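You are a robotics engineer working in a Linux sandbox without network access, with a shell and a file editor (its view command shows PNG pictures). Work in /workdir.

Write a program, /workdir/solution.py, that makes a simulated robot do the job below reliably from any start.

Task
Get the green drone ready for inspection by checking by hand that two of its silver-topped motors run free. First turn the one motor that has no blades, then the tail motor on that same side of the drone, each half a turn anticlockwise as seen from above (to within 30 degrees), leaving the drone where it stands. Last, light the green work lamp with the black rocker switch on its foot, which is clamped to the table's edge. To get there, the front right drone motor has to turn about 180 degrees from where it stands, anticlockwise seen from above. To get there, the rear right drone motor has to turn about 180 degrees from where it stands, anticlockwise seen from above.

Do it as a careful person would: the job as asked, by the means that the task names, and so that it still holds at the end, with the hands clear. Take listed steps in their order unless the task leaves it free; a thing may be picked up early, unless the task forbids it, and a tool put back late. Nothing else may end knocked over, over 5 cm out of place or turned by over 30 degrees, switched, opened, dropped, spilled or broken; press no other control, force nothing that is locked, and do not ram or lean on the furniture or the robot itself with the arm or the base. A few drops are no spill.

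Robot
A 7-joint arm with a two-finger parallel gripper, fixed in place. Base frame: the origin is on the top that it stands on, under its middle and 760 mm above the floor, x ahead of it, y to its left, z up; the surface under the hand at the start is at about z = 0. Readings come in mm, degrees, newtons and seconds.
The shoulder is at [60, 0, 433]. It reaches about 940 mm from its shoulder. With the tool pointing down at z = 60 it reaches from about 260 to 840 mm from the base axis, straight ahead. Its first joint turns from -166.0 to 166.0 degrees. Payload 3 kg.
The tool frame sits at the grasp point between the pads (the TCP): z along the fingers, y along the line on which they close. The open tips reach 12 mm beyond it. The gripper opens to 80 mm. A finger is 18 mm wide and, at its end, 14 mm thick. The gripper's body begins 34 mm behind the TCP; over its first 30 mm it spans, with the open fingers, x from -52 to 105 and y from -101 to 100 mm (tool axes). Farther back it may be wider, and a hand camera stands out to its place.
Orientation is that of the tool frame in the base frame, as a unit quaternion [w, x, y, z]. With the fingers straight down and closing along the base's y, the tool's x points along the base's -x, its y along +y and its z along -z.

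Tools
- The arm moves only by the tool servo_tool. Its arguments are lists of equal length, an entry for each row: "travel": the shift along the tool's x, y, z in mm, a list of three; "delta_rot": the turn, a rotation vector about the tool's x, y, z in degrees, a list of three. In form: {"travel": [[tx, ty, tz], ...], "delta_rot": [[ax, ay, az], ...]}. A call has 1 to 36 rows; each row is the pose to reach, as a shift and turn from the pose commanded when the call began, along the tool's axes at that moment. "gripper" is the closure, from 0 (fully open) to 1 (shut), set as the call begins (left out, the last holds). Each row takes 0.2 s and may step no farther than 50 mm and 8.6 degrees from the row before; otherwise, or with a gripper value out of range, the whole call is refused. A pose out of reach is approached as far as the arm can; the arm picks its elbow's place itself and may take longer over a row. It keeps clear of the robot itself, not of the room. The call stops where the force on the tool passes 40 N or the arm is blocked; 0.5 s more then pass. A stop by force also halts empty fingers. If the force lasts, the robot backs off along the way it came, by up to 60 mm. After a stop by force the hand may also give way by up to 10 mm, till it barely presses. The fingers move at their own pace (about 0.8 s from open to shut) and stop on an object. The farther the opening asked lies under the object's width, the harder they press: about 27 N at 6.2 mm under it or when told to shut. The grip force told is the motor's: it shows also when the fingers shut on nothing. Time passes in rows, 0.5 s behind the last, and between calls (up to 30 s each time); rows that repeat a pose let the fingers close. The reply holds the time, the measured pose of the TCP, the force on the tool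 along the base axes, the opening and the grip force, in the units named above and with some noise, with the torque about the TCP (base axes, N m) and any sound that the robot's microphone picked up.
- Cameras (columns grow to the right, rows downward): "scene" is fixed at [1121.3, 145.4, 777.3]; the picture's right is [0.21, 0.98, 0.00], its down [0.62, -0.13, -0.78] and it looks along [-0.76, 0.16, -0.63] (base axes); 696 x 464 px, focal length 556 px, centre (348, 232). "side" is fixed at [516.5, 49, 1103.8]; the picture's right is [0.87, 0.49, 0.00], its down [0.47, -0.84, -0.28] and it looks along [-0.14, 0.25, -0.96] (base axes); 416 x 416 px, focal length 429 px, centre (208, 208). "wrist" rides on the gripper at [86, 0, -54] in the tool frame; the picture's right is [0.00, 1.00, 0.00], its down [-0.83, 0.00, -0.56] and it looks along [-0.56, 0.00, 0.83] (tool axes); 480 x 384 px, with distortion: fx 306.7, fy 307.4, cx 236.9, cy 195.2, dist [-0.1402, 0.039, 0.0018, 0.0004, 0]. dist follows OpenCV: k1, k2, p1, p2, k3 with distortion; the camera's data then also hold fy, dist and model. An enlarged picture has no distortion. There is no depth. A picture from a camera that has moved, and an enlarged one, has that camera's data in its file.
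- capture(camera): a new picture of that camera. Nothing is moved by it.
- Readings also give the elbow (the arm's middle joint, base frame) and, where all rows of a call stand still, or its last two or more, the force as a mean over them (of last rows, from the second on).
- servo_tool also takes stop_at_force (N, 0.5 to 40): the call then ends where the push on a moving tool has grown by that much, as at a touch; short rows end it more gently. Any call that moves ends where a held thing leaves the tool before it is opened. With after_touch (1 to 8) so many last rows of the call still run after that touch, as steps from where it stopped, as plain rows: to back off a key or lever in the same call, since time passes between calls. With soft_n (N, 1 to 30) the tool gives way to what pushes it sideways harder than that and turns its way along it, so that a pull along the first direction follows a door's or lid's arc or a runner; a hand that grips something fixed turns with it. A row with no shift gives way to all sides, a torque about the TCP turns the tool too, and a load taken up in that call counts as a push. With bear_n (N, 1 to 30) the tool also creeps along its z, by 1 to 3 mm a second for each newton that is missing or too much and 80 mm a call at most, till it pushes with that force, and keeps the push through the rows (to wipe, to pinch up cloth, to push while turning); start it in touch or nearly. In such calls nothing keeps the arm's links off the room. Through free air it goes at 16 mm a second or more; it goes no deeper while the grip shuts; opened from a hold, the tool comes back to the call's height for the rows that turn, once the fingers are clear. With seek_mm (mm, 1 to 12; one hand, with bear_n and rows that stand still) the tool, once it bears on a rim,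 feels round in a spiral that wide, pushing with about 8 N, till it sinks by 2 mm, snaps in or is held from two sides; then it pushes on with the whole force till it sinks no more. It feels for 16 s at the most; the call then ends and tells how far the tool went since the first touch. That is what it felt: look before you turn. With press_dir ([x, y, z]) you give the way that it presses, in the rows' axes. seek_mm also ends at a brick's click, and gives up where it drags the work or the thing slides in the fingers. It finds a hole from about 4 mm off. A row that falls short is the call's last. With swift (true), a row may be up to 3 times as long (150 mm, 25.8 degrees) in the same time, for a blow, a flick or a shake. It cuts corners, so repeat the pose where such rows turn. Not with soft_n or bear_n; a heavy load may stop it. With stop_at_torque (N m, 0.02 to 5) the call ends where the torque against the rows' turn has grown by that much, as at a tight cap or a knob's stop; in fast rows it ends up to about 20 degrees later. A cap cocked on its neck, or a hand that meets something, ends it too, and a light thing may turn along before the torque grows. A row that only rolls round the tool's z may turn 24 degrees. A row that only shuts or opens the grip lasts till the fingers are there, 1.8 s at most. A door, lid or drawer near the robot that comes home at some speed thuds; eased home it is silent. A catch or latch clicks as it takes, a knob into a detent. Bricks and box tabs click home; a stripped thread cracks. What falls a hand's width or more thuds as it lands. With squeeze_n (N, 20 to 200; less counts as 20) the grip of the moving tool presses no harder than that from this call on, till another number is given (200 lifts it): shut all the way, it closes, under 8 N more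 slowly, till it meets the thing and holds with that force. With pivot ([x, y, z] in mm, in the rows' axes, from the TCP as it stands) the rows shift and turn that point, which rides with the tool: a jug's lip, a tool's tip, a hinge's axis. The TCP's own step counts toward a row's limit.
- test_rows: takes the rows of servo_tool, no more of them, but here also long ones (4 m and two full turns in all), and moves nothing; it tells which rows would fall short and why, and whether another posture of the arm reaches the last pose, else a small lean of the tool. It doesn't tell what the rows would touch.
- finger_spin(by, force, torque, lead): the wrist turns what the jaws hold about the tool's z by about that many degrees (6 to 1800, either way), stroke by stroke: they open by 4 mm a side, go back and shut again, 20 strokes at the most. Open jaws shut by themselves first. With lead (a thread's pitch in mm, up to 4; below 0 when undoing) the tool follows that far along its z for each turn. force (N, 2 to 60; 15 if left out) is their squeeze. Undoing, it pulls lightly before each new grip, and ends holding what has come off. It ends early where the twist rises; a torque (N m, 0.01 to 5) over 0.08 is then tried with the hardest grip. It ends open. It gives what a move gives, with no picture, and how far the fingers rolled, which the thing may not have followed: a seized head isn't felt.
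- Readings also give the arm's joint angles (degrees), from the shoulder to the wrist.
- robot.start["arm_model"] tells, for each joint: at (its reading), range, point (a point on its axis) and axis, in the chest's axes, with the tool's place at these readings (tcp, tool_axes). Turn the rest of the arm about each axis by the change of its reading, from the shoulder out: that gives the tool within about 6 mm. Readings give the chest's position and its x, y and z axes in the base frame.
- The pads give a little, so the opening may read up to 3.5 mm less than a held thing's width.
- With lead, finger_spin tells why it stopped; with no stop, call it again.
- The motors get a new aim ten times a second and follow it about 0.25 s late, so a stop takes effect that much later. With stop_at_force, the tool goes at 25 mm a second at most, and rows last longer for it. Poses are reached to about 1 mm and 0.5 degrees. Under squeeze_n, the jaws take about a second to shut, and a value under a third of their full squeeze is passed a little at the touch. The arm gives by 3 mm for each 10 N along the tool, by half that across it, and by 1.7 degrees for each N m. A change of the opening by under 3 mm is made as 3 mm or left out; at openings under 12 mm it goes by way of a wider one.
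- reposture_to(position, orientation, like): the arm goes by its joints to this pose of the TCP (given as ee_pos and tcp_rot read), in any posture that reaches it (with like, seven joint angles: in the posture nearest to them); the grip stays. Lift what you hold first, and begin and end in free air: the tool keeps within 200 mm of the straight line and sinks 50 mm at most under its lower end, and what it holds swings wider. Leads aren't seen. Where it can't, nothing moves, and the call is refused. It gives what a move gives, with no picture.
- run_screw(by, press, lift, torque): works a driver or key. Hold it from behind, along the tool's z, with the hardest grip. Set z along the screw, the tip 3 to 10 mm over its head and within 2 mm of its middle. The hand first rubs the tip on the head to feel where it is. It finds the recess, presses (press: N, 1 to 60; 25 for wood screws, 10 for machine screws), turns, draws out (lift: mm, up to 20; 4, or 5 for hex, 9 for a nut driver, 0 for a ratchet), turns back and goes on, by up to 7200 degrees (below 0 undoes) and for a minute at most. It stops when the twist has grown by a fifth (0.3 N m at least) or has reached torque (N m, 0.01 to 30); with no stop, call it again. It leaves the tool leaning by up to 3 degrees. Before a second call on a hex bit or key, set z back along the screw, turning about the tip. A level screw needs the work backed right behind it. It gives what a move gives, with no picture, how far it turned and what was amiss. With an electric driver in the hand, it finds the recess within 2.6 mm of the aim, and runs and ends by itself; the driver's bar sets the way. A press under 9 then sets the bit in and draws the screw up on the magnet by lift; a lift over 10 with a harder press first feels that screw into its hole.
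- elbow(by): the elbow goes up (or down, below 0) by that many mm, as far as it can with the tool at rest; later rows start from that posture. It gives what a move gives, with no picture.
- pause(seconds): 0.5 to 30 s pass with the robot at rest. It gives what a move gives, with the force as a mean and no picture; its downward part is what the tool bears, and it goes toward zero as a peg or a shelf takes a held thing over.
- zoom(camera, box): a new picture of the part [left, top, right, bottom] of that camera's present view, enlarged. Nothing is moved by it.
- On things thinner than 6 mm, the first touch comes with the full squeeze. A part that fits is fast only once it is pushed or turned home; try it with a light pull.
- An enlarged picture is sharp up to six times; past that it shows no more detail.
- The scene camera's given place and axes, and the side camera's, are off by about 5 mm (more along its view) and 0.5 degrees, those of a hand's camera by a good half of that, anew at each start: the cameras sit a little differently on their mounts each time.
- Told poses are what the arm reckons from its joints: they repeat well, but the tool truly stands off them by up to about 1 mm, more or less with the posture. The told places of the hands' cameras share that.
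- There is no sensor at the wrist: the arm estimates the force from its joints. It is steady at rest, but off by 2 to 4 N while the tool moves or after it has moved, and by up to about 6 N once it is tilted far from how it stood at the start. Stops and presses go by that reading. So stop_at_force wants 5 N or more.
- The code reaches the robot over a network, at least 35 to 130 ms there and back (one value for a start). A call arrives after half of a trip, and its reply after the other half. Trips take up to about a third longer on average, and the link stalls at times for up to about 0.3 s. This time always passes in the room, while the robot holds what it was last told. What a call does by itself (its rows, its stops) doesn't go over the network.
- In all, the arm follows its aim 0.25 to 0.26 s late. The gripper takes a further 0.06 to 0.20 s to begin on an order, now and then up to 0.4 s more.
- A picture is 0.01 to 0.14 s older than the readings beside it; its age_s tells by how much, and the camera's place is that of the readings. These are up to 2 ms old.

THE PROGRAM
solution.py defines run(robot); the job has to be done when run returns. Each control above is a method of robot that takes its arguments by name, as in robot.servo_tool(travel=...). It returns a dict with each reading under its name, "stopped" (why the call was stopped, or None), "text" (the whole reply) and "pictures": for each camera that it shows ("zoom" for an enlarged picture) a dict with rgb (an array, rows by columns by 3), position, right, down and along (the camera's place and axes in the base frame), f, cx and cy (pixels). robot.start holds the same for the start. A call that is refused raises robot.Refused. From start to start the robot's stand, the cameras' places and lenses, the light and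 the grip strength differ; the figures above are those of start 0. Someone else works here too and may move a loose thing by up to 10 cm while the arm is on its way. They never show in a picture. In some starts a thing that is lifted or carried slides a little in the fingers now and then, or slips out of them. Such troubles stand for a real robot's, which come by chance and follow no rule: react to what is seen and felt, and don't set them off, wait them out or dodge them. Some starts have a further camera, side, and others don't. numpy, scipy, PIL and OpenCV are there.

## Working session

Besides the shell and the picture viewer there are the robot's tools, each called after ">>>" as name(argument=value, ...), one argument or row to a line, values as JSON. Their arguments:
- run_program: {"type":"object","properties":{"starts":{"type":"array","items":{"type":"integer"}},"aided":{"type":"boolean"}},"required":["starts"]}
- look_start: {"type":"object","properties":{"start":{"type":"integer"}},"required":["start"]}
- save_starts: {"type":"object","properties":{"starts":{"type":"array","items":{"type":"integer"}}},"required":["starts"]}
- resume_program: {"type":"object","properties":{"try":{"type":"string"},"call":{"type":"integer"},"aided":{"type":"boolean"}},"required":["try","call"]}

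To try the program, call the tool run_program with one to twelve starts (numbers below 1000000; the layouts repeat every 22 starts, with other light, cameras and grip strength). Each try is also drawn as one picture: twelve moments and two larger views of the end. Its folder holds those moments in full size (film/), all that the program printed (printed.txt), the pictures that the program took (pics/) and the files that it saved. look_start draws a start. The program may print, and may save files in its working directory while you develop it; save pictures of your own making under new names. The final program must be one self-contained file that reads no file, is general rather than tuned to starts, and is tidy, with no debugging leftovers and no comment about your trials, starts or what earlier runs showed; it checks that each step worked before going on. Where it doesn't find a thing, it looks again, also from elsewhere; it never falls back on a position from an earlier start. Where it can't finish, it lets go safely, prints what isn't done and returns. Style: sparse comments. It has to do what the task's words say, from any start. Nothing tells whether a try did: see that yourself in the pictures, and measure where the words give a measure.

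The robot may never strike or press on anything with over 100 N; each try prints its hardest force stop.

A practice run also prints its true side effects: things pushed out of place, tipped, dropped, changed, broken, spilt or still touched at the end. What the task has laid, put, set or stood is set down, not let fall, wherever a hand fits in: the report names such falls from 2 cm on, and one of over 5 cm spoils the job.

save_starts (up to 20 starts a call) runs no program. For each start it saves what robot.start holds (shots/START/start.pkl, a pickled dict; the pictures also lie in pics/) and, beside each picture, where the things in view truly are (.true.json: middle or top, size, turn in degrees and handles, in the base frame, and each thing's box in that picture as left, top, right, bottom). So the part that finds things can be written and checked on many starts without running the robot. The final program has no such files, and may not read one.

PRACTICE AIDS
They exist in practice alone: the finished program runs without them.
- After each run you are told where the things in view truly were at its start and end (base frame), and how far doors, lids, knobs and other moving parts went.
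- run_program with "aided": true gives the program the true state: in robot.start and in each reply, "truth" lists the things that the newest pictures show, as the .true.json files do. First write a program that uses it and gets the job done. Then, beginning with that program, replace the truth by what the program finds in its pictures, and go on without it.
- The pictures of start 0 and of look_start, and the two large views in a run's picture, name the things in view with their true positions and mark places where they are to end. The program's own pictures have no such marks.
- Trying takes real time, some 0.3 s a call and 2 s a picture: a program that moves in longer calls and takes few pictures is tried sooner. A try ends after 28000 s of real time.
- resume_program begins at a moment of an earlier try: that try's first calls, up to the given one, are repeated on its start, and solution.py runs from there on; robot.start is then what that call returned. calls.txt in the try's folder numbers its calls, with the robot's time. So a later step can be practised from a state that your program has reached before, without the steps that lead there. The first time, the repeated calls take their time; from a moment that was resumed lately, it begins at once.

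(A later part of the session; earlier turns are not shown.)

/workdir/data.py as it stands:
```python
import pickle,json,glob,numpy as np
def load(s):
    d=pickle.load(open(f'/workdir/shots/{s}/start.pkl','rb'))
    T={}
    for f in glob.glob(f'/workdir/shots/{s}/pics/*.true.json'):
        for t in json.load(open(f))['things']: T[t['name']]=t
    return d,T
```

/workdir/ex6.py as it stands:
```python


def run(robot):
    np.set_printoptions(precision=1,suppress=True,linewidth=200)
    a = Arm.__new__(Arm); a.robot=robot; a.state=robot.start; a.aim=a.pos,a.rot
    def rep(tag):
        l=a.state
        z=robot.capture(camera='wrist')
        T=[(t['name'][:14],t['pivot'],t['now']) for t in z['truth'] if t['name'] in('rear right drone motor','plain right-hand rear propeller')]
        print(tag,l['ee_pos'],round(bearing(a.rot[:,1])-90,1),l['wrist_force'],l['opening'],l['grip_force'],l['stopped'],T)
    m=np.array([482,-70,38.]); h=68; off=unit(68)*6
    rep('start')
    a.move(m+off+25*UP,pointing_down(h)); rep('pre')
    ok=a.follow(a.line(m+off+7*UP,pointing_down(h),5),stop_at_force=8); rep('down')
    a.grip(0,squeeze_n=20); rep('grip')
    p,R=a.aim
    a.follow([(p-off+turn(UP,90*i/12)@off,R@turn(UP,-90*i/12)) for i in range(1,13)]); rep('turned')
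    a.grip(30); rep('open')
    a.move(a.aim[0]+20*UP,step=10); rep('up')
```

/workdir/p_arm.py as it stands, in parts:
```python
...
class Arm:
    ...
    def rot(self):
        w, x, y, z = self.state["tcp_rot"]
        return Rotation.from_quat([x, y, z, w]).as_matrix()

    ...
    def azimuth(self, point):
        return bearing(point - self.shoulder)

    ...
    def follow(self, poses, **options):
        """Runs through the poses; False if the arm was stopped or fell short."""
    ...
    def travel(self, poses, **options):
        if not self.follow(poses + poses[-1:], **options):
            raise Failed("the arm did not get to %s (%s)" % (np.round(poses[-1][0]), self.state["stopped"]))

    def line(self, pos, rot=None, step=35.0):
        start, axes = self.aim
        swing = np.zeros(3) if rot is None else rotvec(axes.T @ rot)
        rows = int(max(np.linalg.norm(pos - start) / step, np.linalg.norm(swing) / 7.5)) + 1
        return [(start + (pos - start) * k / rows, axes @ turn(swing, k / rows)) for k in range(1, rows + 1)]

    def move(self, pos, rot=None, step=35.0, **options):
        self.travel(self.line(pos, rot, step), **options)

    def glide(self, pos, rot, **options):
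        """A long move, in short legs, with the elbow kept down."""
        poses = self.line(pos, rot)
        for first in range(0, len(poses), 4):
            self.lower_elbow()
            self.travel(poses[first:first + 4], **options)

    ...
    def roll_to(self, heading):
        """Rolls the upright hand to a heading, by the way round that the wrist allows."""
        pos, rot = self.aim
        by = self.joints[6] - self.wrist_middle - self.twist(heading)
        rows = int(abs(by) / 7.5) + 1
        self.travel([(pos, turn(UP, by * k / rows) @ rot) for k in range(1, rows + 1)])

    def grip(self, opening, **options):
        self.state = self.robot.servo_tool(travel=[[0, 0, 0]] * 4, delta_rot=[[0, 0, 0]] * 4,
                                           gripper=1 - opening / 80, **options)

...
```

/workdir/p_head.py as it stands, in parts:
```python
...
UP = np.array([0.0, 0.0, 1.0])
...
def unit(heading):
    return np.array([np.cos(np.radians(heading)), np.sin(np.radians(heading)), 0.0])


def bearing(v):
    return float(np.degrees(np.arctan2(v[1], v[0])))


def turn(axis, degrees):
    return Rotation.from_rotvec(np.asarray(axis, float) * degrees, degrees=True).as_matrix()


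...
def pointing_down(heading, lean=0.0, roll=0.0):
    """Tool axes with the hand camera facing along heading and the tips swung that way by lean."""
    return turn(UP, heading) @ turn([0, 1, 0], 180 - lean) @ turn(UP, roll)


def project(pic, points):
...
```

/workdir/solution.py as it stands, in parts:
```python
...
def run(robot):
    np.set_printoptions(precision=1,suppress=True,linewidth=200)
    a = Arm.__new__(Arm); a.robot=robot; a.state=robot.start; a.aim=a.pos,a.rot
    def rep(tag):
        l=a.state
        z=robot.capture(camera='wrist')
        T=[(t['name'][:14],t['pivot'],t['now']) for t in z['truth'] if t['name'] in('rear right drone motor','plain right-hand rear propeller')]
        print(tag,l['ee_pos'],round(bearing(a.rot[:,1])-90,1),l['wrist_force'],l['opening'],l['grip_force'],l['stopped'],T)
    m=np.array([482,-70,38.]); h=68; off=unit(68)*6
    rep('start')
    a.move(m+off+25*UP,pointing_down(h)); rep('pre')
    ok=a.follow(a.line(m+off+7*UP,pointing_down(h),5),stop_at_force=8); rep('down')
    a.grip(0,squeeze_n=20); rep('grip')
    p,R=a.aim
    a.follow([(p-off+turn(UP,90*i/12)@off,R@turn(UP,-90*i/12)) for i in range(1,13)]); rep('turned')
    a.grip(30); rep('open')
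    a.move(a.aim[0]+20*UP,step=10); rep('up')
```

>>> resume_program(
  try="runs/011_start27",
  call=53,
  aided=true,
)

```text
start 27: the program ran to its end; ended at 86 s after 13 calls; force stops 0; side effects: none; picture: runs/012_start27/film.png
truly, at the start (base frame, mm): front right drone motor middle [445.0, 48.0, 48.0], turned to 0.0 degrees (shut 0.0, open 360.0); rear right drone motor middle [482.0, -70.0, 34.0], turned to 0.0 degrees (shut 0.0, open 360.0); work lamp switch middle [570.0, 610.0, 28.0], turned to -0.0 degrees (shut 0.0, open 20.0); throttle stick middle [231.0, 440.0, 50.0], turned to -0.0 degrees (shut 0.0, open 25.0); remote's LEVEL button middle [193.0, 377.0, 33.0], slid to -0.0 (shut 0.0, open 2.0); remote's MOTORS button middle [190.0, 404.0, 33.0], slid to -0.0 (shut 0.0, open 2.0); camera tilt slider middle [215.0, 395.0, 36.0], slid to 0.0 (shut 0.0, open 32.0); yaw stick middle [245.0, 325.0, 50.0], turned to -0.0 degrees (shut 0.0, open 25.0); remote's COMPASS button middle [197.0, 349.0, 33.0], slid to -0.0 (shut 0.0, open 2.0); remote's POWER button middle [186.0, 432.0, 33.0], slid to -0.0 (shut 0.0, open 2.0); remote's PHOTO button middle [200.0, 321.0, 33.0], slid to -0.0 (shut 0.0, open 2.0); drone remote middle [225.0, 381.0, 16.0], turned -83.0 degrees; dusting brush middle [355.0, 410.0, 8.0], turned -87.0 degrees; usb stick middle [32.0, 554.0, 9.0], turned 6.0 degrees; memory card middle [-35.0, 554.0, 5.0], turned 3.0 degrees; rubber stamp middle [380.0, 540.0, 39.0], turned -10.0 degrees
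truly, at the end (base frame, mm): front right drone motor middle [445.0, 48.0, 48.0], turned to 179.5 degrees (shut 0.0, open 360.0); rear right drone motor middle [481.0, -70.0, 34.0], turned to 89.4 degrees (shut 0.0, open 360.0); work lamp switch middle [570.0, 610.0, 28.0], turned to -0.0 degrees (shut 0.0, open 20.0); plain right-hand rear propeller middle [498.0, -79.0, 42.0], turned to 1.3 degrees (shut 0.0, open 360.0); plain right-hand rear propeller middle [498.0, -80.0, 40.0], turned to 0.1 degrees (shut 0.0, open 360.0); rear right drone arm middle [459.0, -65.0, 26.0], turned to 51.7 degrees (shut 0.0, open 52.0); clear zip bag middle [442.0, -98.0, 0.0], its own corners [[416.0, -126.0, 0.0], [473.0, -120.0, 1.0], [468.0, -69.0, 0.0], [411.0, -75.0, 0.0]], 100% lying open; screw sachet middle [485.0, -123.0, 3.0], turned 92.0 degrees; drone battery middle [498.0, 8.0, 10.0], turned -6.0 degrees; dotted left-hand green-tipped propeller middle [547.0, -101.0, 1.0], turned 41.0 degrees; dotted left-hand green-tipped propeller middle [513.0, -135.0, 1.0], turned -152.0 degrees; battery catch middle [530.0, 4.0, 18.0], slid to -0.0 (shut 0.0, open 2.0); plain right-hand green-tipped propeller middle [557.0, -97.0, 4.0], turned -137.0 degrees; dotted left-hand green-tipped propeller middle [525.0, -141.0, 1.0], turned -144.0 degrees; green drone middle [383.0, -21.0, 22.0], turned 108.0 degrees; plain right-hand green-tipped propeller middle [574.0, -88.0, 2.0], turned -126.0 degrees
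truly, parts that move: front right drone motor turns from 0 (shut) to 360 (open) degrees: 0 at the start, -0.2 to 179.5 on the way, 179.5 at the end; rear right drone motor turns from 0 (shut) to 360 (open) degrees: 0 at the start, -0.4 to 89.4 on the way, 89.4 at the end; work lamp switch turns from 0 (shut) to 20 (open) degrees: -0 at the start, -0 to -0 on the way, -0 at the end; throttle stick turns from 0 (shut) to 25 (open) degrees: -0 at the start, -0 to -0 on the way, -0 at the end; remote's LEVEL button slides from 0 (shut) to 2 (open) mm: -0 at the start, -0 to -0 on the way, -0 at the end; remote's MOTORS button slides from 0 (shut) to 2 (open) mm: -0 at the start, -0 to -0 on the way, -0 at the end; camera tilt slider slides from 0 (shut) to 32 (open) mm: 0 at the start, 0 to 0 on the way, 0 at the end; yaw stick turns from 0 (shut) to 25 (open) degrees: -0 at the start, -0 to -0 on the way, -0 at the end
start [482.0, -70.0, 87.3] 67.8 [-0.5, -0.2, 0.7] 30.3 0.1 None [('rear right dro', [482.0, -70.0, 38.0], 0.0), ('plain right-ha', [487.0, -72.0, 38.0], -0.0), ('plain right-ha', [479.0, -67.0, 38.0], 0.0)]
pre [484.6, -64.4, 63.5] 67.8 [-0.1, 0.9, 1.1] 30.3 0.2 None [('rear right dro', [482.0, -70.0, 38.0], 0.0), ('plain right-ha', [487.0, -72.0, 38.0], -0.0), ('plain right-ha', [479.0, -67.0, 38.0], 0.0)]
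down [484.0, -64.4, 45.4] 68.0 [0.0, -0.2, 0.9] 30.3 0.1 None [('rear right dro', [482.0, -70.0, 38.0], 0.0), ('plain right-ha', [479.0, -67.0, 38.0], 0.0), ('plain right-ha', [487.0, -72.0, 38.0], -0.0)]
grip [484.1, -64.5, 45.4] 68.0 [0.8, -0.2, 1.2] 15.5 18.0 None [('rear right dro', [482.0, -70.0, 38.0], -0.4), ('plain right-ha', [479.0, -67.0, 38.0], 0.2), ('plain right-ha', [487.0, -72.0, 38.0], 0.7)]
turned [476.4, -67.8, 45.6] -202.1 [-1.2, 1.0, 0.3] 15.5 17.8 None [('rear right dro', [481.0, -70.0, 38.0], 89.4), ('plain right-ha', [479.0, -74.0, 38.0], 0.1), ('plain right-ha', [484.0, -65.0, 38.0], 1.3)]
open [476.4, -67.8, 45.6] -202.3 [-0.8, 1.1, 0.0] 29.6 0.1 None [('rear right dro', [481.0, -70.0, 38.0], 89.4), ('plain right-ha', [479.0, -74.0, 38.0], 0.1), ('plain right-ha', [484.0, -65.0, 38.0], 1.3)]
up [476.5, -67.3, 65.1] -202.3 [-0.7, 1.2, 0.0] 29.6 0.0 None [('rear right dro', [481.0, -70.0, 38.0], 89.4), ('plain right-ha', [484.0, -65.0, 38.0], 1.3), ('plain right-ha', [479.0, -74.0, 38.0], 0.1)]
```

```bash
cd /workdir && python3 - <<'EOF'
s=open('ex6.py').read()
a=s.index("    a.move(m+off+25"); b=s.index("    a.grip(30)")
open('ex7.py','w').write(s[:a]+s[b:])
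EOF
cat p_head.py p_arm.py ex7.py > solution.py
```

```text
(no output)
```

>>> resume_program(
  try="runs/011_start27",
  call=57,
  aided=true,
)

```text
start 27: the program ran to its end; ended at 86 s after 5 calls; force stops 0; side effects: none; picture: runs/013_start27/film.png
truly, at the start (base frame, mm): front right drone motor middle [445.0, 48.0, 48.0], turned to 0.0 degrees (shut 0.0, open 360.0); rear right drone motor middle [482.0, -70.0, 34.0], turned to 0.0 degrees (shut 0.0, open 360.0); work lamp switch middle [570.0, 610.0, 28.0], turned to -0.0 degrees (shut 0.0, open 20.0); throttle stick middle [231.0, 440.0, 50.0], turned to -0.0 degrees (shut 0.0, open 25.0); remote's LEVEL button middle [193.0, 377.0, 33.0], slid to -0.0 (shut 0.0, open 2.0); remote's MOTORS button middle [190.0, 404.0, 33.0], slid to -0.0 (shut 0.0, open 2.0); camera tilt slider middle [215.0, 395.0, 36.0], slid to 0.0 (shut 0.0, open 32.0); yaw stick middle [245.0, 325.0, 50.0], turned to -0.0 degrees (shut 0.0, open 25.0); remote's COMPASS button middle [197.0, 349.0, 33.0], slid to -0.0 (shut 0.0, open 2.0); remote's POWER button middle [186.0, 432.0, 33.0], slid to -0.0 (shut 0.0, open 2.0); remote's PHOTO button middle [200.0, 321.0, 33.0], slid to -0.0 (shut 0.0, open 2.0); drone remote middle [225.0, 381.0, 16.0], turned -83.0 degrees; dusting brush middle [355.0, 410.0, 8.0], turned -87.0 degrees; usb stick middle [32.0, 554.0, 9.0], turned 6.0 degrees; memory card middle [-35.0, 554.0, 5.0], turned 3.0 degrees; rubber stamp middle [380.0, 540.0, 39.0], turned -10.0 degrees
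truly, at the end (base frame, mm): front right drone motor middle [445.0, 53.0, 48.0], turned to 179.5 degrees (shut 0.0, open 360.0); rear right drone motor middle [484.0, -64.0, 34.0], turned to 85.1 degrees (shut 0.0, open 360.0); work lamp switch middle [570.0, 610.0, 28.0], turned to -0.0 degrees (shut 0.0, open 20.0); plain right-hand rear propeller middle [500.0, -74.0, 40.0], turned to -1.3 degrees (shut 0.0, open 360.0); plain right-hand rear propeller middle [502.0, -73.0, 42.0], turned to 3.6 degrees (shut 0.0, open 360.0); rear right drone arm middle [462.0, -59.0, 26.0], turned to 52.0 degrees (shut 0.0, open 52.0); clear zip bag middle [442.0, -98.0, 0.0], its own corners [[416.0, -126.0, 0.0], [473.0, -120.0, 1.0], [468.0, -69.0, 0.0], [411.0, -75.0, 0.0]], 100% lying open; screw sachet middle [485.0, -123.0, 3.0], turned 92.0 degrees; drone battery flap middle [405.0, -77.0, 19.0], turned to -0.0 degrees (shut 0.0, open 115.0); drone battery middle [498.0, 8.0, 10.0], turned -6.0 degrees; dotted left-hand green-tipped propeller middle [547.0, -101.0, 1.0], turned 41.0 degrees; dotted left-hand green-tipped propeller middle [513.0, -135.0, 1.0], turned -152.0 degrees; battery catch middle [530.0, 4.0, 18.0], slid to -0.0 (shut 0.0, open 2.0); plain right-hand green-tipped propeller middle [557.0, -97.0, 4.0], turned -137.0 degrees; dotted left-hand green-tipped propeller middle [525.0, -141.0, 1.0], turned -144.0 degrees; green drone middle [384.0, -17.0, 22.0], turned 109.0 degrees
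truly, parts that move: front right drone motor turns from 0 (shut) to 360 (open) degrees: 0 at the start, 0 to 179.5 on the way, 179.5 at the end; rear right drone motor turns from 0 (shut) to 360 (open) degrees: 0 at the start, -0.4 to 89.3 on the way, 85.1 at the end; work lamp switch turns from 0 (shut) to 20 (open) degrees: -0 at the start, -0 to -0 on the way, -0 at the end; throttle stick turns from 0 (shut) to 25 (open) degrees: -0 at the start, -0 to -0 on the way, -0 at the end; remote's LEVEL button slides from 0 (shut) to 2 (open) mm: -0 at the start, -0 to -0 on the way, -0 at the end; remote's MOTORS button slides from 0 (shut) to 2 (open) mm: -0 at the start, -0 to -0 on the way, -0 at the end; camera tilt slider slides from 0 (shut) to 32 (open) mm: 0 at the start, 0 to 0 on the way, 0 at the end; yaw stick turns from 0 (shut) to 25 (open) degrees: -0 at the start, -0 to -0 on the way, -0 at the end
start [476.6, -67.1, 44.4] -202.0 [0.3, 0.5, 0.2] 15.5 17.3 None [('rear right dro', [482.0, -69.0, 38.0], 89.2), ('plain right-ha', [479.0, -73.0, 38.0], 0.2), ('plain right-ha', [485.0, -65.0, 38.0], 1.4)]
open [476.8, -66.9, 45.5] -202.1 [0.5, 0.7, 0.3] 29.6 0.2 None [('rear right dro', [484.0, -64.0, 38.0], 85.1), ('plain right-ha', [481.0, -67.0, 38.0], -1.3), ('plain right-ha', [487.0, -59.0, 38.0], 3.6)]
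up [476.6, -67.3, 64.7] -202.1 [0.7, 1.6, -0.5] 29.6 0.0 None [('rear right dro', [484.0, -64.0, 38.0], 85.1), ('plain right-ha', [481.0, -67.0, 38.0], -1.3), ('plain right-ha', [487.0, -59.0, 38.0], 3.6)]
```

```bash
cd /workdir && sed -i "s/a.grip(30); rep('open')/a.grip(20); rep('open'); a.move(a.aim[0]+3*UP); rep('up3'); a.move(a.aim[0]+3*UP); rep('up6')/" ex7.py && cat p_head.py p_arm.py ex7.py > solution.py
```

```text
(no output)
```

>>> resume_program(
  try="runs/011_start27",
  call=57,
  aided=true,
)

```text
start 27: the program ran to its end; ended at 88 s after 9 calls; force stops 0; side effects: none; picture: runs/014_start27/film.png
truly, at the start (base frame, mm): front right drone motor middle [445.0, 48.0, 48.0], turned to 0.0 degrees (shut 0.0, open 360.0); rear right drone motor middle [482.0, -70.0, 34.0], turned to 0.0 degrees (shut 0.0, open 360.0); work lamp switch middle [570.0, 610.0, 28.0], turned to -0.0 degrees (shut 0.0, open 20.0); throttle stick middle [231.0, 440.0, 50.0], turned to -0.0 degrees (shut 0.0, open 25.0); remote's LEVEL button middle [193.0, 377.0, 33.0], slid to -0.0 (shut 0.0, open 2.0); remote's MOTORS button middle [190.0, 404.0, 33.0], slid to -0.0 (shut 0.0, open 2.0); camera tilt slider middle [215.0, 395.0, 36.0], slid to 0.0 (shut 0.0, open 32.0); yaw stick middle [245.0, 325.0, 50.0], turned to -0.0 degrees (shut 0.0, open 25.0); remote's COMPASS button middle [197.0, 349.0, 33.0], slid to -0.0 (shut 0.0, open 2.0); remote's POWER button middle [186.0, 432.0, 33.0], slid to -0.0 (shut 0.0, open 2.0); remote's PHOTO button middle [200.0, 321.0, 33.0], slid to -0.0 (shut 0.0, open 2.0); drone remote middle [225.0, 381.0, 16.0], turned -83.0 degrees; dusting brush middle [355.0, 410.0, 8.0], turned -87.0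 degrees; usb stick middle [32.0, 554.0, 9.0], turned 6.0 degrees; memory card middle [-35.0, 554.0, 5.0], turned 3.0 degrees; rubber stamp middle [380.0, 540.0, 39.0], turned -10.0 degrees
truly, at the end (base frame, mm): front right drone motor middle [446.0, 51.0, 48.0], turned to 179.5 degrees (shut 0.0, open 360.0); rear right drone motor middle [483.0, -68.0, 34.0], turned to 86.3 degrees (shut 0.0, open 360.0); work lamp switch middle [570.0, 610.0, 28.0], turned to -0.0 degrees (shut 0.0, open 20.0); plain right-hand rear propeller middle [499.0, -78.0, 40.0], turned to 1.2 degrees (shut 0.0, open 360.0); plain right-hand rear propeller middle [504.0, -71.0, 42.0], turned to 24.7 degrees (shut 0.0, open 360.0); rear right drone arm middle [460.0, -62.0, 26.0], turned to 51.6 degrees (shut 0.0, open 52.0); clear zip bag middle [442.0, -98.0, 0.0], its own corners [[416.0, -126.0, 0.0], [473.0, -120.0, 1.0], [468.0, -69.0, 0.0], [411.0, -75.0, 0.0]], 100% lying open; screw sachet middle [485.0, -123.0, 3.0], turned 92.0 degrees; drone battery flap middle [403.0, -78.0, 19.0], turned to -0.0 degrees (shut 0.0, open 115.0); drone battery middle [498.0, 8.0, 10.0], turned -6.0 degrees; dotted left-hand green-tipped propeller middle [547.0, -101.0, 1.0], turned 41.0 degrees; dotted left-hand green-tipped propeller middle [513.0, -135.0, 1.0], turned -152.0 degrees; battery catch middle [530.0, 4.0, 18.0], slid to -0.0 (shut 0.0, open 2.0); plain right-hand green-tipped propeller middle [557.0, -97.0, 4.0], turned -137.0 degrees; dotted left-hand green-tipped propeller middle [525.0, -141.0, 1.0], turned -144.0 degrees; green drone middle [384.0, -19.0, 22.0], turned 108.0 degrees
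truly, parts that move: front right drone motor turns from 0 (shut) to 360 (open) degrees: 0 at the start, 0 to 179.5 on the way, 179.5 at the end; rear right drone motor turns from 0 (shut) to 360 (open) degrees: 0 at the start, -0.4 to 89.3 on the way, 86.3 at the end; work lamp switch turns from 0 (shut) to 20 (open) degrees: -0 at the start, -0 to -0 on the way, -0 at the end; throttle stick turns from 0 (shut) to 25 (open) degrees: -0 at the start, -0 to -0 on the way, -0 at the end; remote's LEVEL button slides from 0 (shut) to 2 (open) mm: -0 at the start, -0 to -0 on the way, -0 at the end; remote's MOTORS button slides from 0 (shut) to 2 (open) mm: -0 at the start, -0 to -0 on the way, -0 at the end; camera tilt slider slides from 0 (shut) to 32 (open) mm: 0 at the start, 0 to 0 on the way, 0 at the end; yaw stick turns from 0 (shut) to 25 (open) degrees: -0 at the start, -0 to -0 on the way, -0 at the end
start [476.6, -67.1, 44.4] -202.0 [0.3, 0.5, 0.2] 15.5 17.3 None [('rear right dro', [482.0, -69.0, 38.0], 89.2), ('plain right-ha', [479.0, -73.0, 38.0], 0.2), ('plain right-ha', [485.0, -65.0, 38.0], 1.4)]
open [476.8, -66.8, 45.5] -202.1 [0.5, 0.9, 0.4] 19.6 0.9 None [('rear right dro', [483.0, -68.0, 38.0], 85.9), ('plain right-ha', [480.0, -71.0, 38.0], 0.6), ('plain right-ha', [486.0, -63.0, 38.0], 16.5)]
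up3 [476.6, -66.9, 47.4] -202.1 [0.8, 1.0, 0.3] 19.6 0.1 None [('rear right dro', [483.0, -68.0, 38.0], 87.0), ('plain right-ha', [480.0, -71.0, 38.0], -0.7), ('plain right-ha', [486.0, -63.0, 38.0], 21.9)]
up6 [476.7, -66.7, 50.5] -202.1 [-0.1, 0.8, -0.1] 19.6 0.6 None [('rear right dro', [483.0, -68.0, 38.0], 86.5), ('plain right-ha', [480.0, -71.0, 38.0], 1.1), ('plain right-ha', [486.0, -63.0, 38.0], 24.2)]
up [476.5, -67.4, 71.3] -202.1 [-0.4, 0.6, 0.3] 19.6 0.0 None [('rear right dro', [483.0, -68.0, 38.0], 86.3), ('plain right-ha', [480.0, -71.0, 38.0], 1.2), ('plain right-ha', [486.0, -63.0, 38.0], 24.7)]
```

```bash
cd /workdir && cat > geo.py <<'EOF'
import pickle,numpy as np,cv2
exec(open('p_head.py').read())
def flat(pic,c,half,step,heading=0):
    n=int(half/step); g=np.arange(-n,n+1)*step
    X,Y=np.meshgrid(g,-g)
    P=c+X[...,None]*unit(heading)+Y[...,None]*unit(heading+90)
    uv=project(pic,P).astype(np.float32)
    return cv2.remap(pic['rgb'],uv[...,0],uv[...,1],cv2.INTER_CUBIC)
EOF
python3 - <<'EOF'
exec(open('/workdir/geo.py').read())
ims=[]
for r in ('011_start27','011_start8'):
    L=pickle.load(open(f'/workdir/runs/{r}/log.pkl','rb'))
    rr=[l for l in L if l['tag']=='rr']
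    for l in ([rr[0],rr[2]] if r=='011_start27' else [rr[0],rr[-1]]):
        m=[t for t in l['truth'] if t['name']=='rear right drone motor'][0]
        c=np.array(m['pivot'])+[0,0,3.5]
        im=flat(l['pic'],c,22,0.05,-110+m['now']-90+180)
        im=(255*(im/255.)**0.45).astype(np.uint8)
        for k in range(-20,21,5):
            p=int(440+k*20); cv2.line(im,(p,0),(p,880),(255,255,0),1); cv2.line(im,(0,p),(880,p),(255,255,0),1)
        ims.append(im)
cv2.imwrite('/workdir/v/a.png',np.vstack([np.hstack(ims[:2]),np.hstack(ims[2:])])[...,::-1])
EOF
```

```text
(no output)
```

View /workdir/v/a.png

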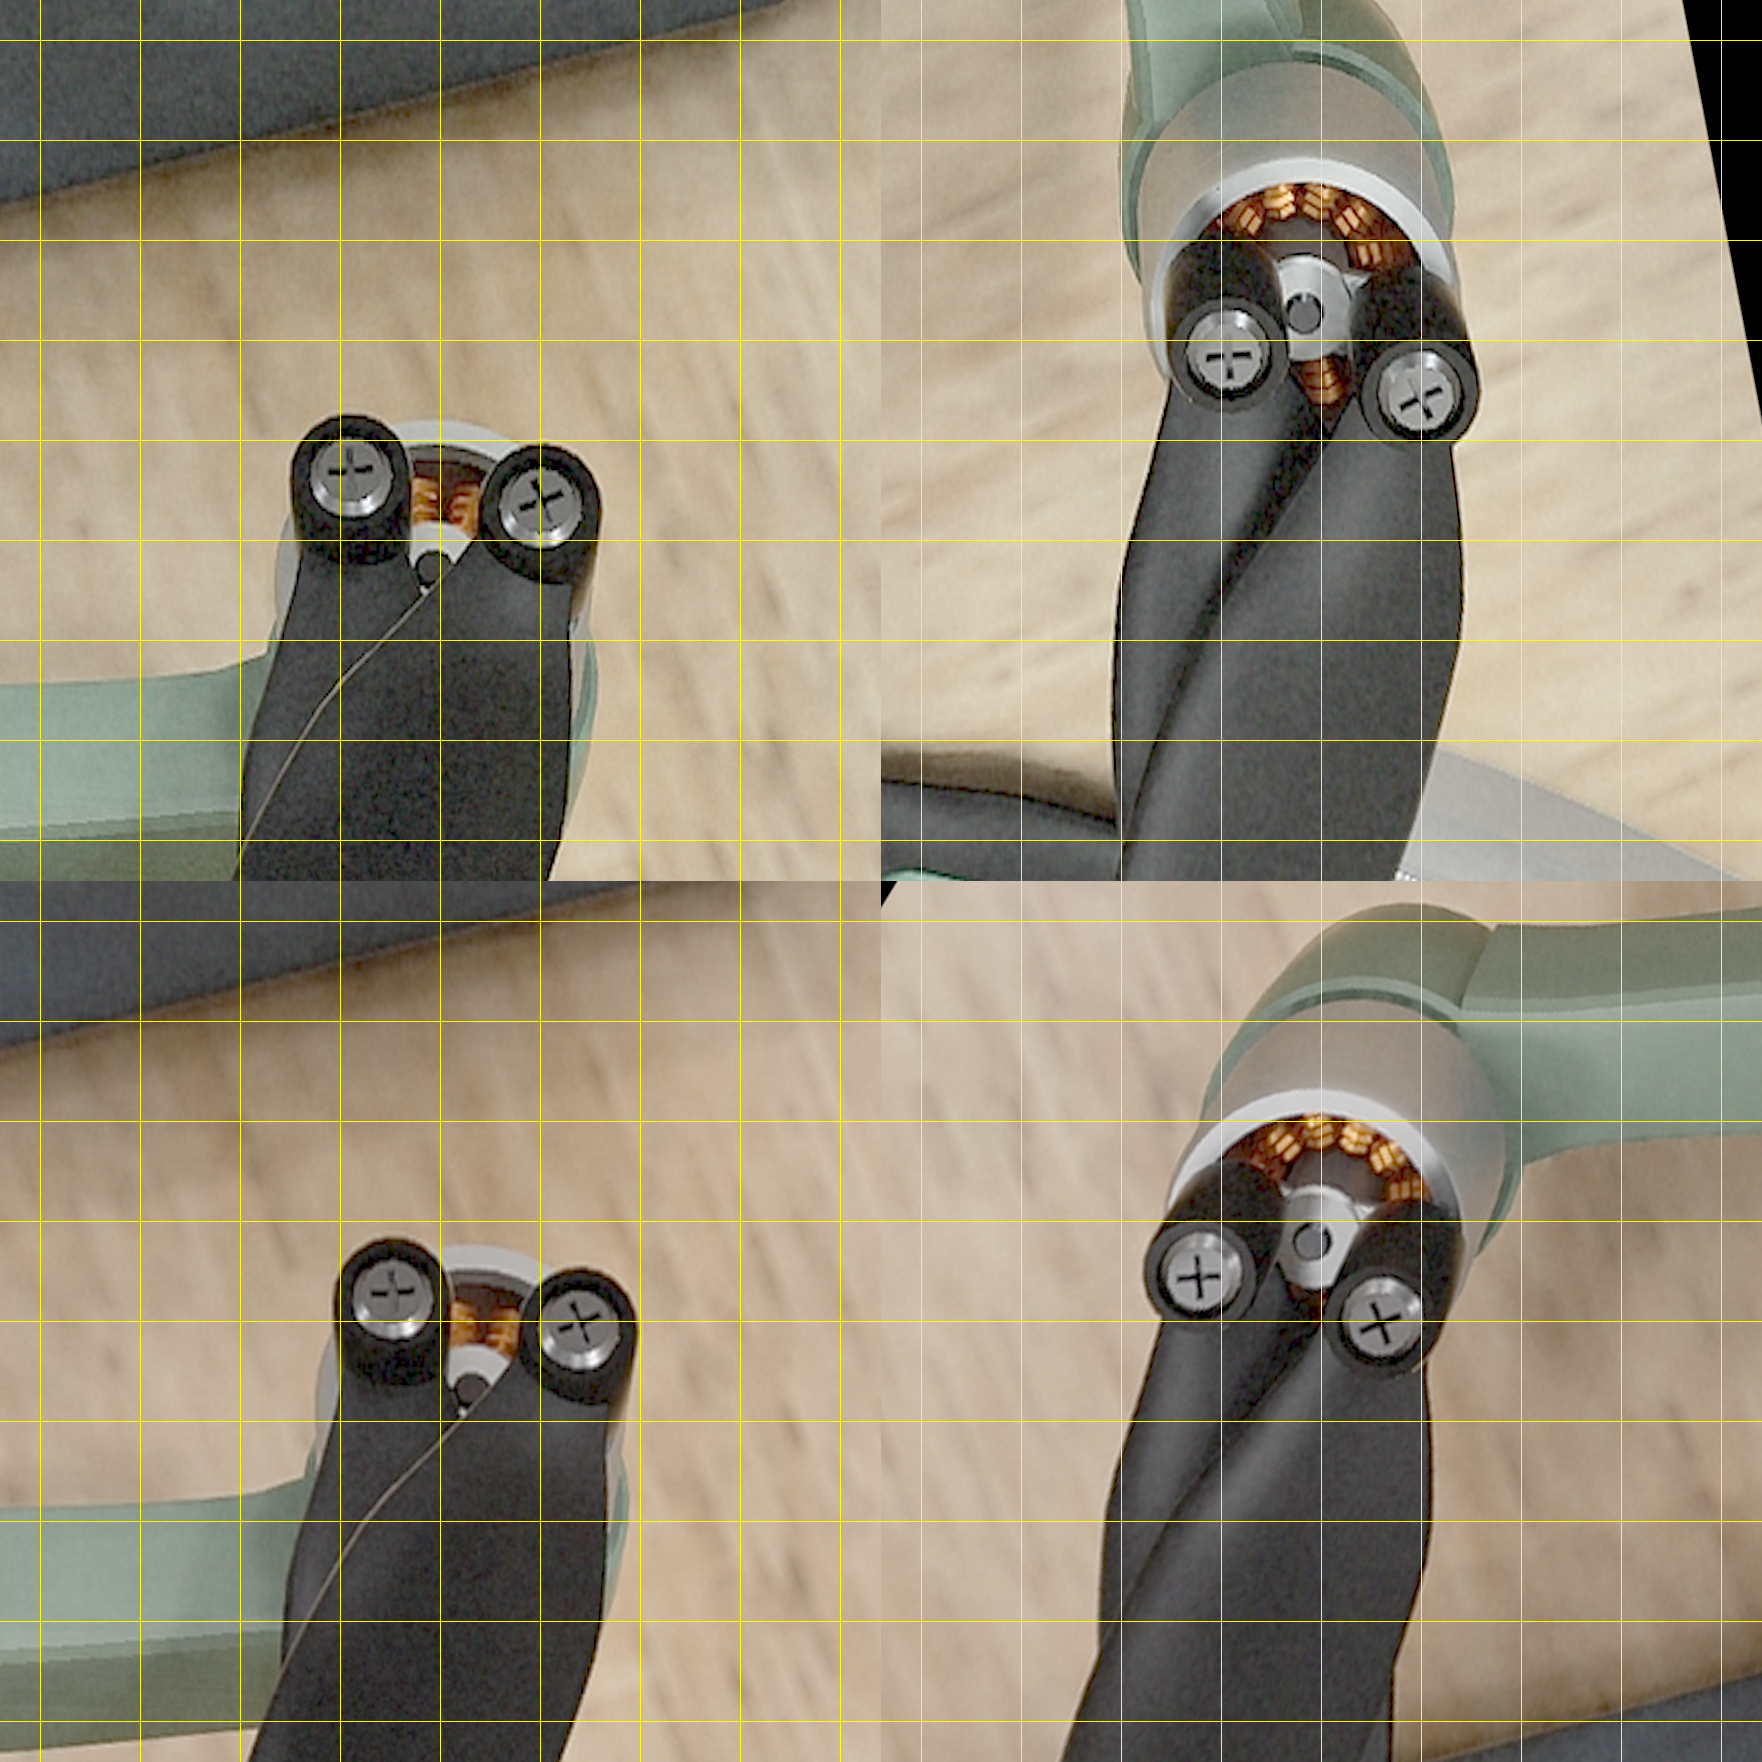

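```bash
cd /workdir && python3 -c "
from data import load
for s in (0,4,6,11,13,30,36,37): print(s,load(s)[0]['ee_pos'])
"; cat > ex8.py <<'EOF'


def run(robot):
    np.set_printoptions(precision=1,suppress=True,linewidth=200)
    a = Arm(robot)
    key=round(robot.start['ee_pos'][0],1)
    dh,d,dz,shut,N=VAR[key]
    rng=np.random.default_rng(int(key*10))
    T = {t['name']: t for t in robot.start['truth']}
    fr = np.array(T['front right drone motor']['pivot']); rr = fr+[37,-117.7,-14]
    az=a.azimuth(a.pos)
    a.move(a.shoulder+335*unit(az)+235*UP)
    az2=a.azimuth(rr); h=bearing(a.rot[:,1])-90; n=int(max(abs(az2-az),abs(az2-h))/5)+1
    a.travel([(a.shoulder+335*unit(az+(az2-az)*k/n)+235*UP,pointing_down(h+(az2-h)*k/n)) for k in range(1,n+1)])
    a.move(a.shoulder+380*unit(az2)+235*UP)
    a.glide(rr+60*UP,pointing_down(az2),gripper=1-30/80); a.roll_to(68); a.move(rr+40*UP)
    robot.capture(camera='wrist'); a.grip(30)
    def truth(z):
        m=[t for t in z['truth'] if t['name']=='rear right drone motor'][0]
        b=[t for t in z['truth'] if t['name']=='plain right-hand rear propeller']
        b.sort(key=lambda t:t['centre'][2])
        return np.array(m['pivot']),m['now'],np.array([t['now'] for t in b]),b
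    m,ang,bl,b=truth(robot.capture(camera='wrist')); out=[]
    for k in range(N):
        by=90 if ang<45 else -90
        h=59+ang+dh+rng.normal(0,1.5); off=unit(h)*d; c=m+rng.normal(0,0.6,3)
        a.move(c+off+22*UP,pointing_down(h),gripper=1-30/80)
        a.follow(a.line(c+off+dz*UP,pointing_down(h),5),stop_at_force=8)
        a.grip(shut,squeeze_n=20); o,f=a.state['opening'],a.state['grip_force']
        p,R=a.aim
        a.follow([(p-off+turn(UP,by*i/12)@off,R@turn(UP,-by*i/12)) for i in range(1,13)])
        a.grip(30); a.move(a.aim[0]+20*UP,step=10)
        m2,ang2,bl2,b=truth(a.state)
        if k==0 and abs(ang2-ang)<1: print('stale truth'); live=False
        elif k==0: live=True
        if not live: m2,ang2,bl2,b=truth(robot.capture(camera='wrist'))
        out.append([o,f,np.linalg.norm(m2-m),ang2-ang-by,*(bl2-bl)])
        m,ang,bl=m2,ang2,bl2
        if np.abs(bl).max()>12: break
    out=np.array(out); print(VAR[key],len(out),'median',np.median(out,0),'max',np.abs(out).max(0),'blades',bl)
    for k,o in enumerate(out):
        if o[2]>2.3 or np.abs(o[3:]).max()>5: print(k,o)
EOF
```

```text
0 [411.7, 136.1, 315.9]
4 [482.5, -56.0, 280.1]
6 [457.2, 149.5, 364.0]
11 [396.3, 117.5, 381.6]
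13 [442.0, 79.7, 367.2]
30 [484.9, -58.0, 280.3]
36 [469.7, 120.4, 303.0]
37 [464.4, 136.1, 318.6]
```

```bash
cd /workdir && (cat p_head.py p_arm.py ex8.py; echo "VAR={411.7:(9,6,7,0,40),482.5:(9,6,7,15.6,40),457.2:(9,7,8.5,0,40),396.3:(3,6,7,0,40)}") > solution.py
```

```text
(no output)
```

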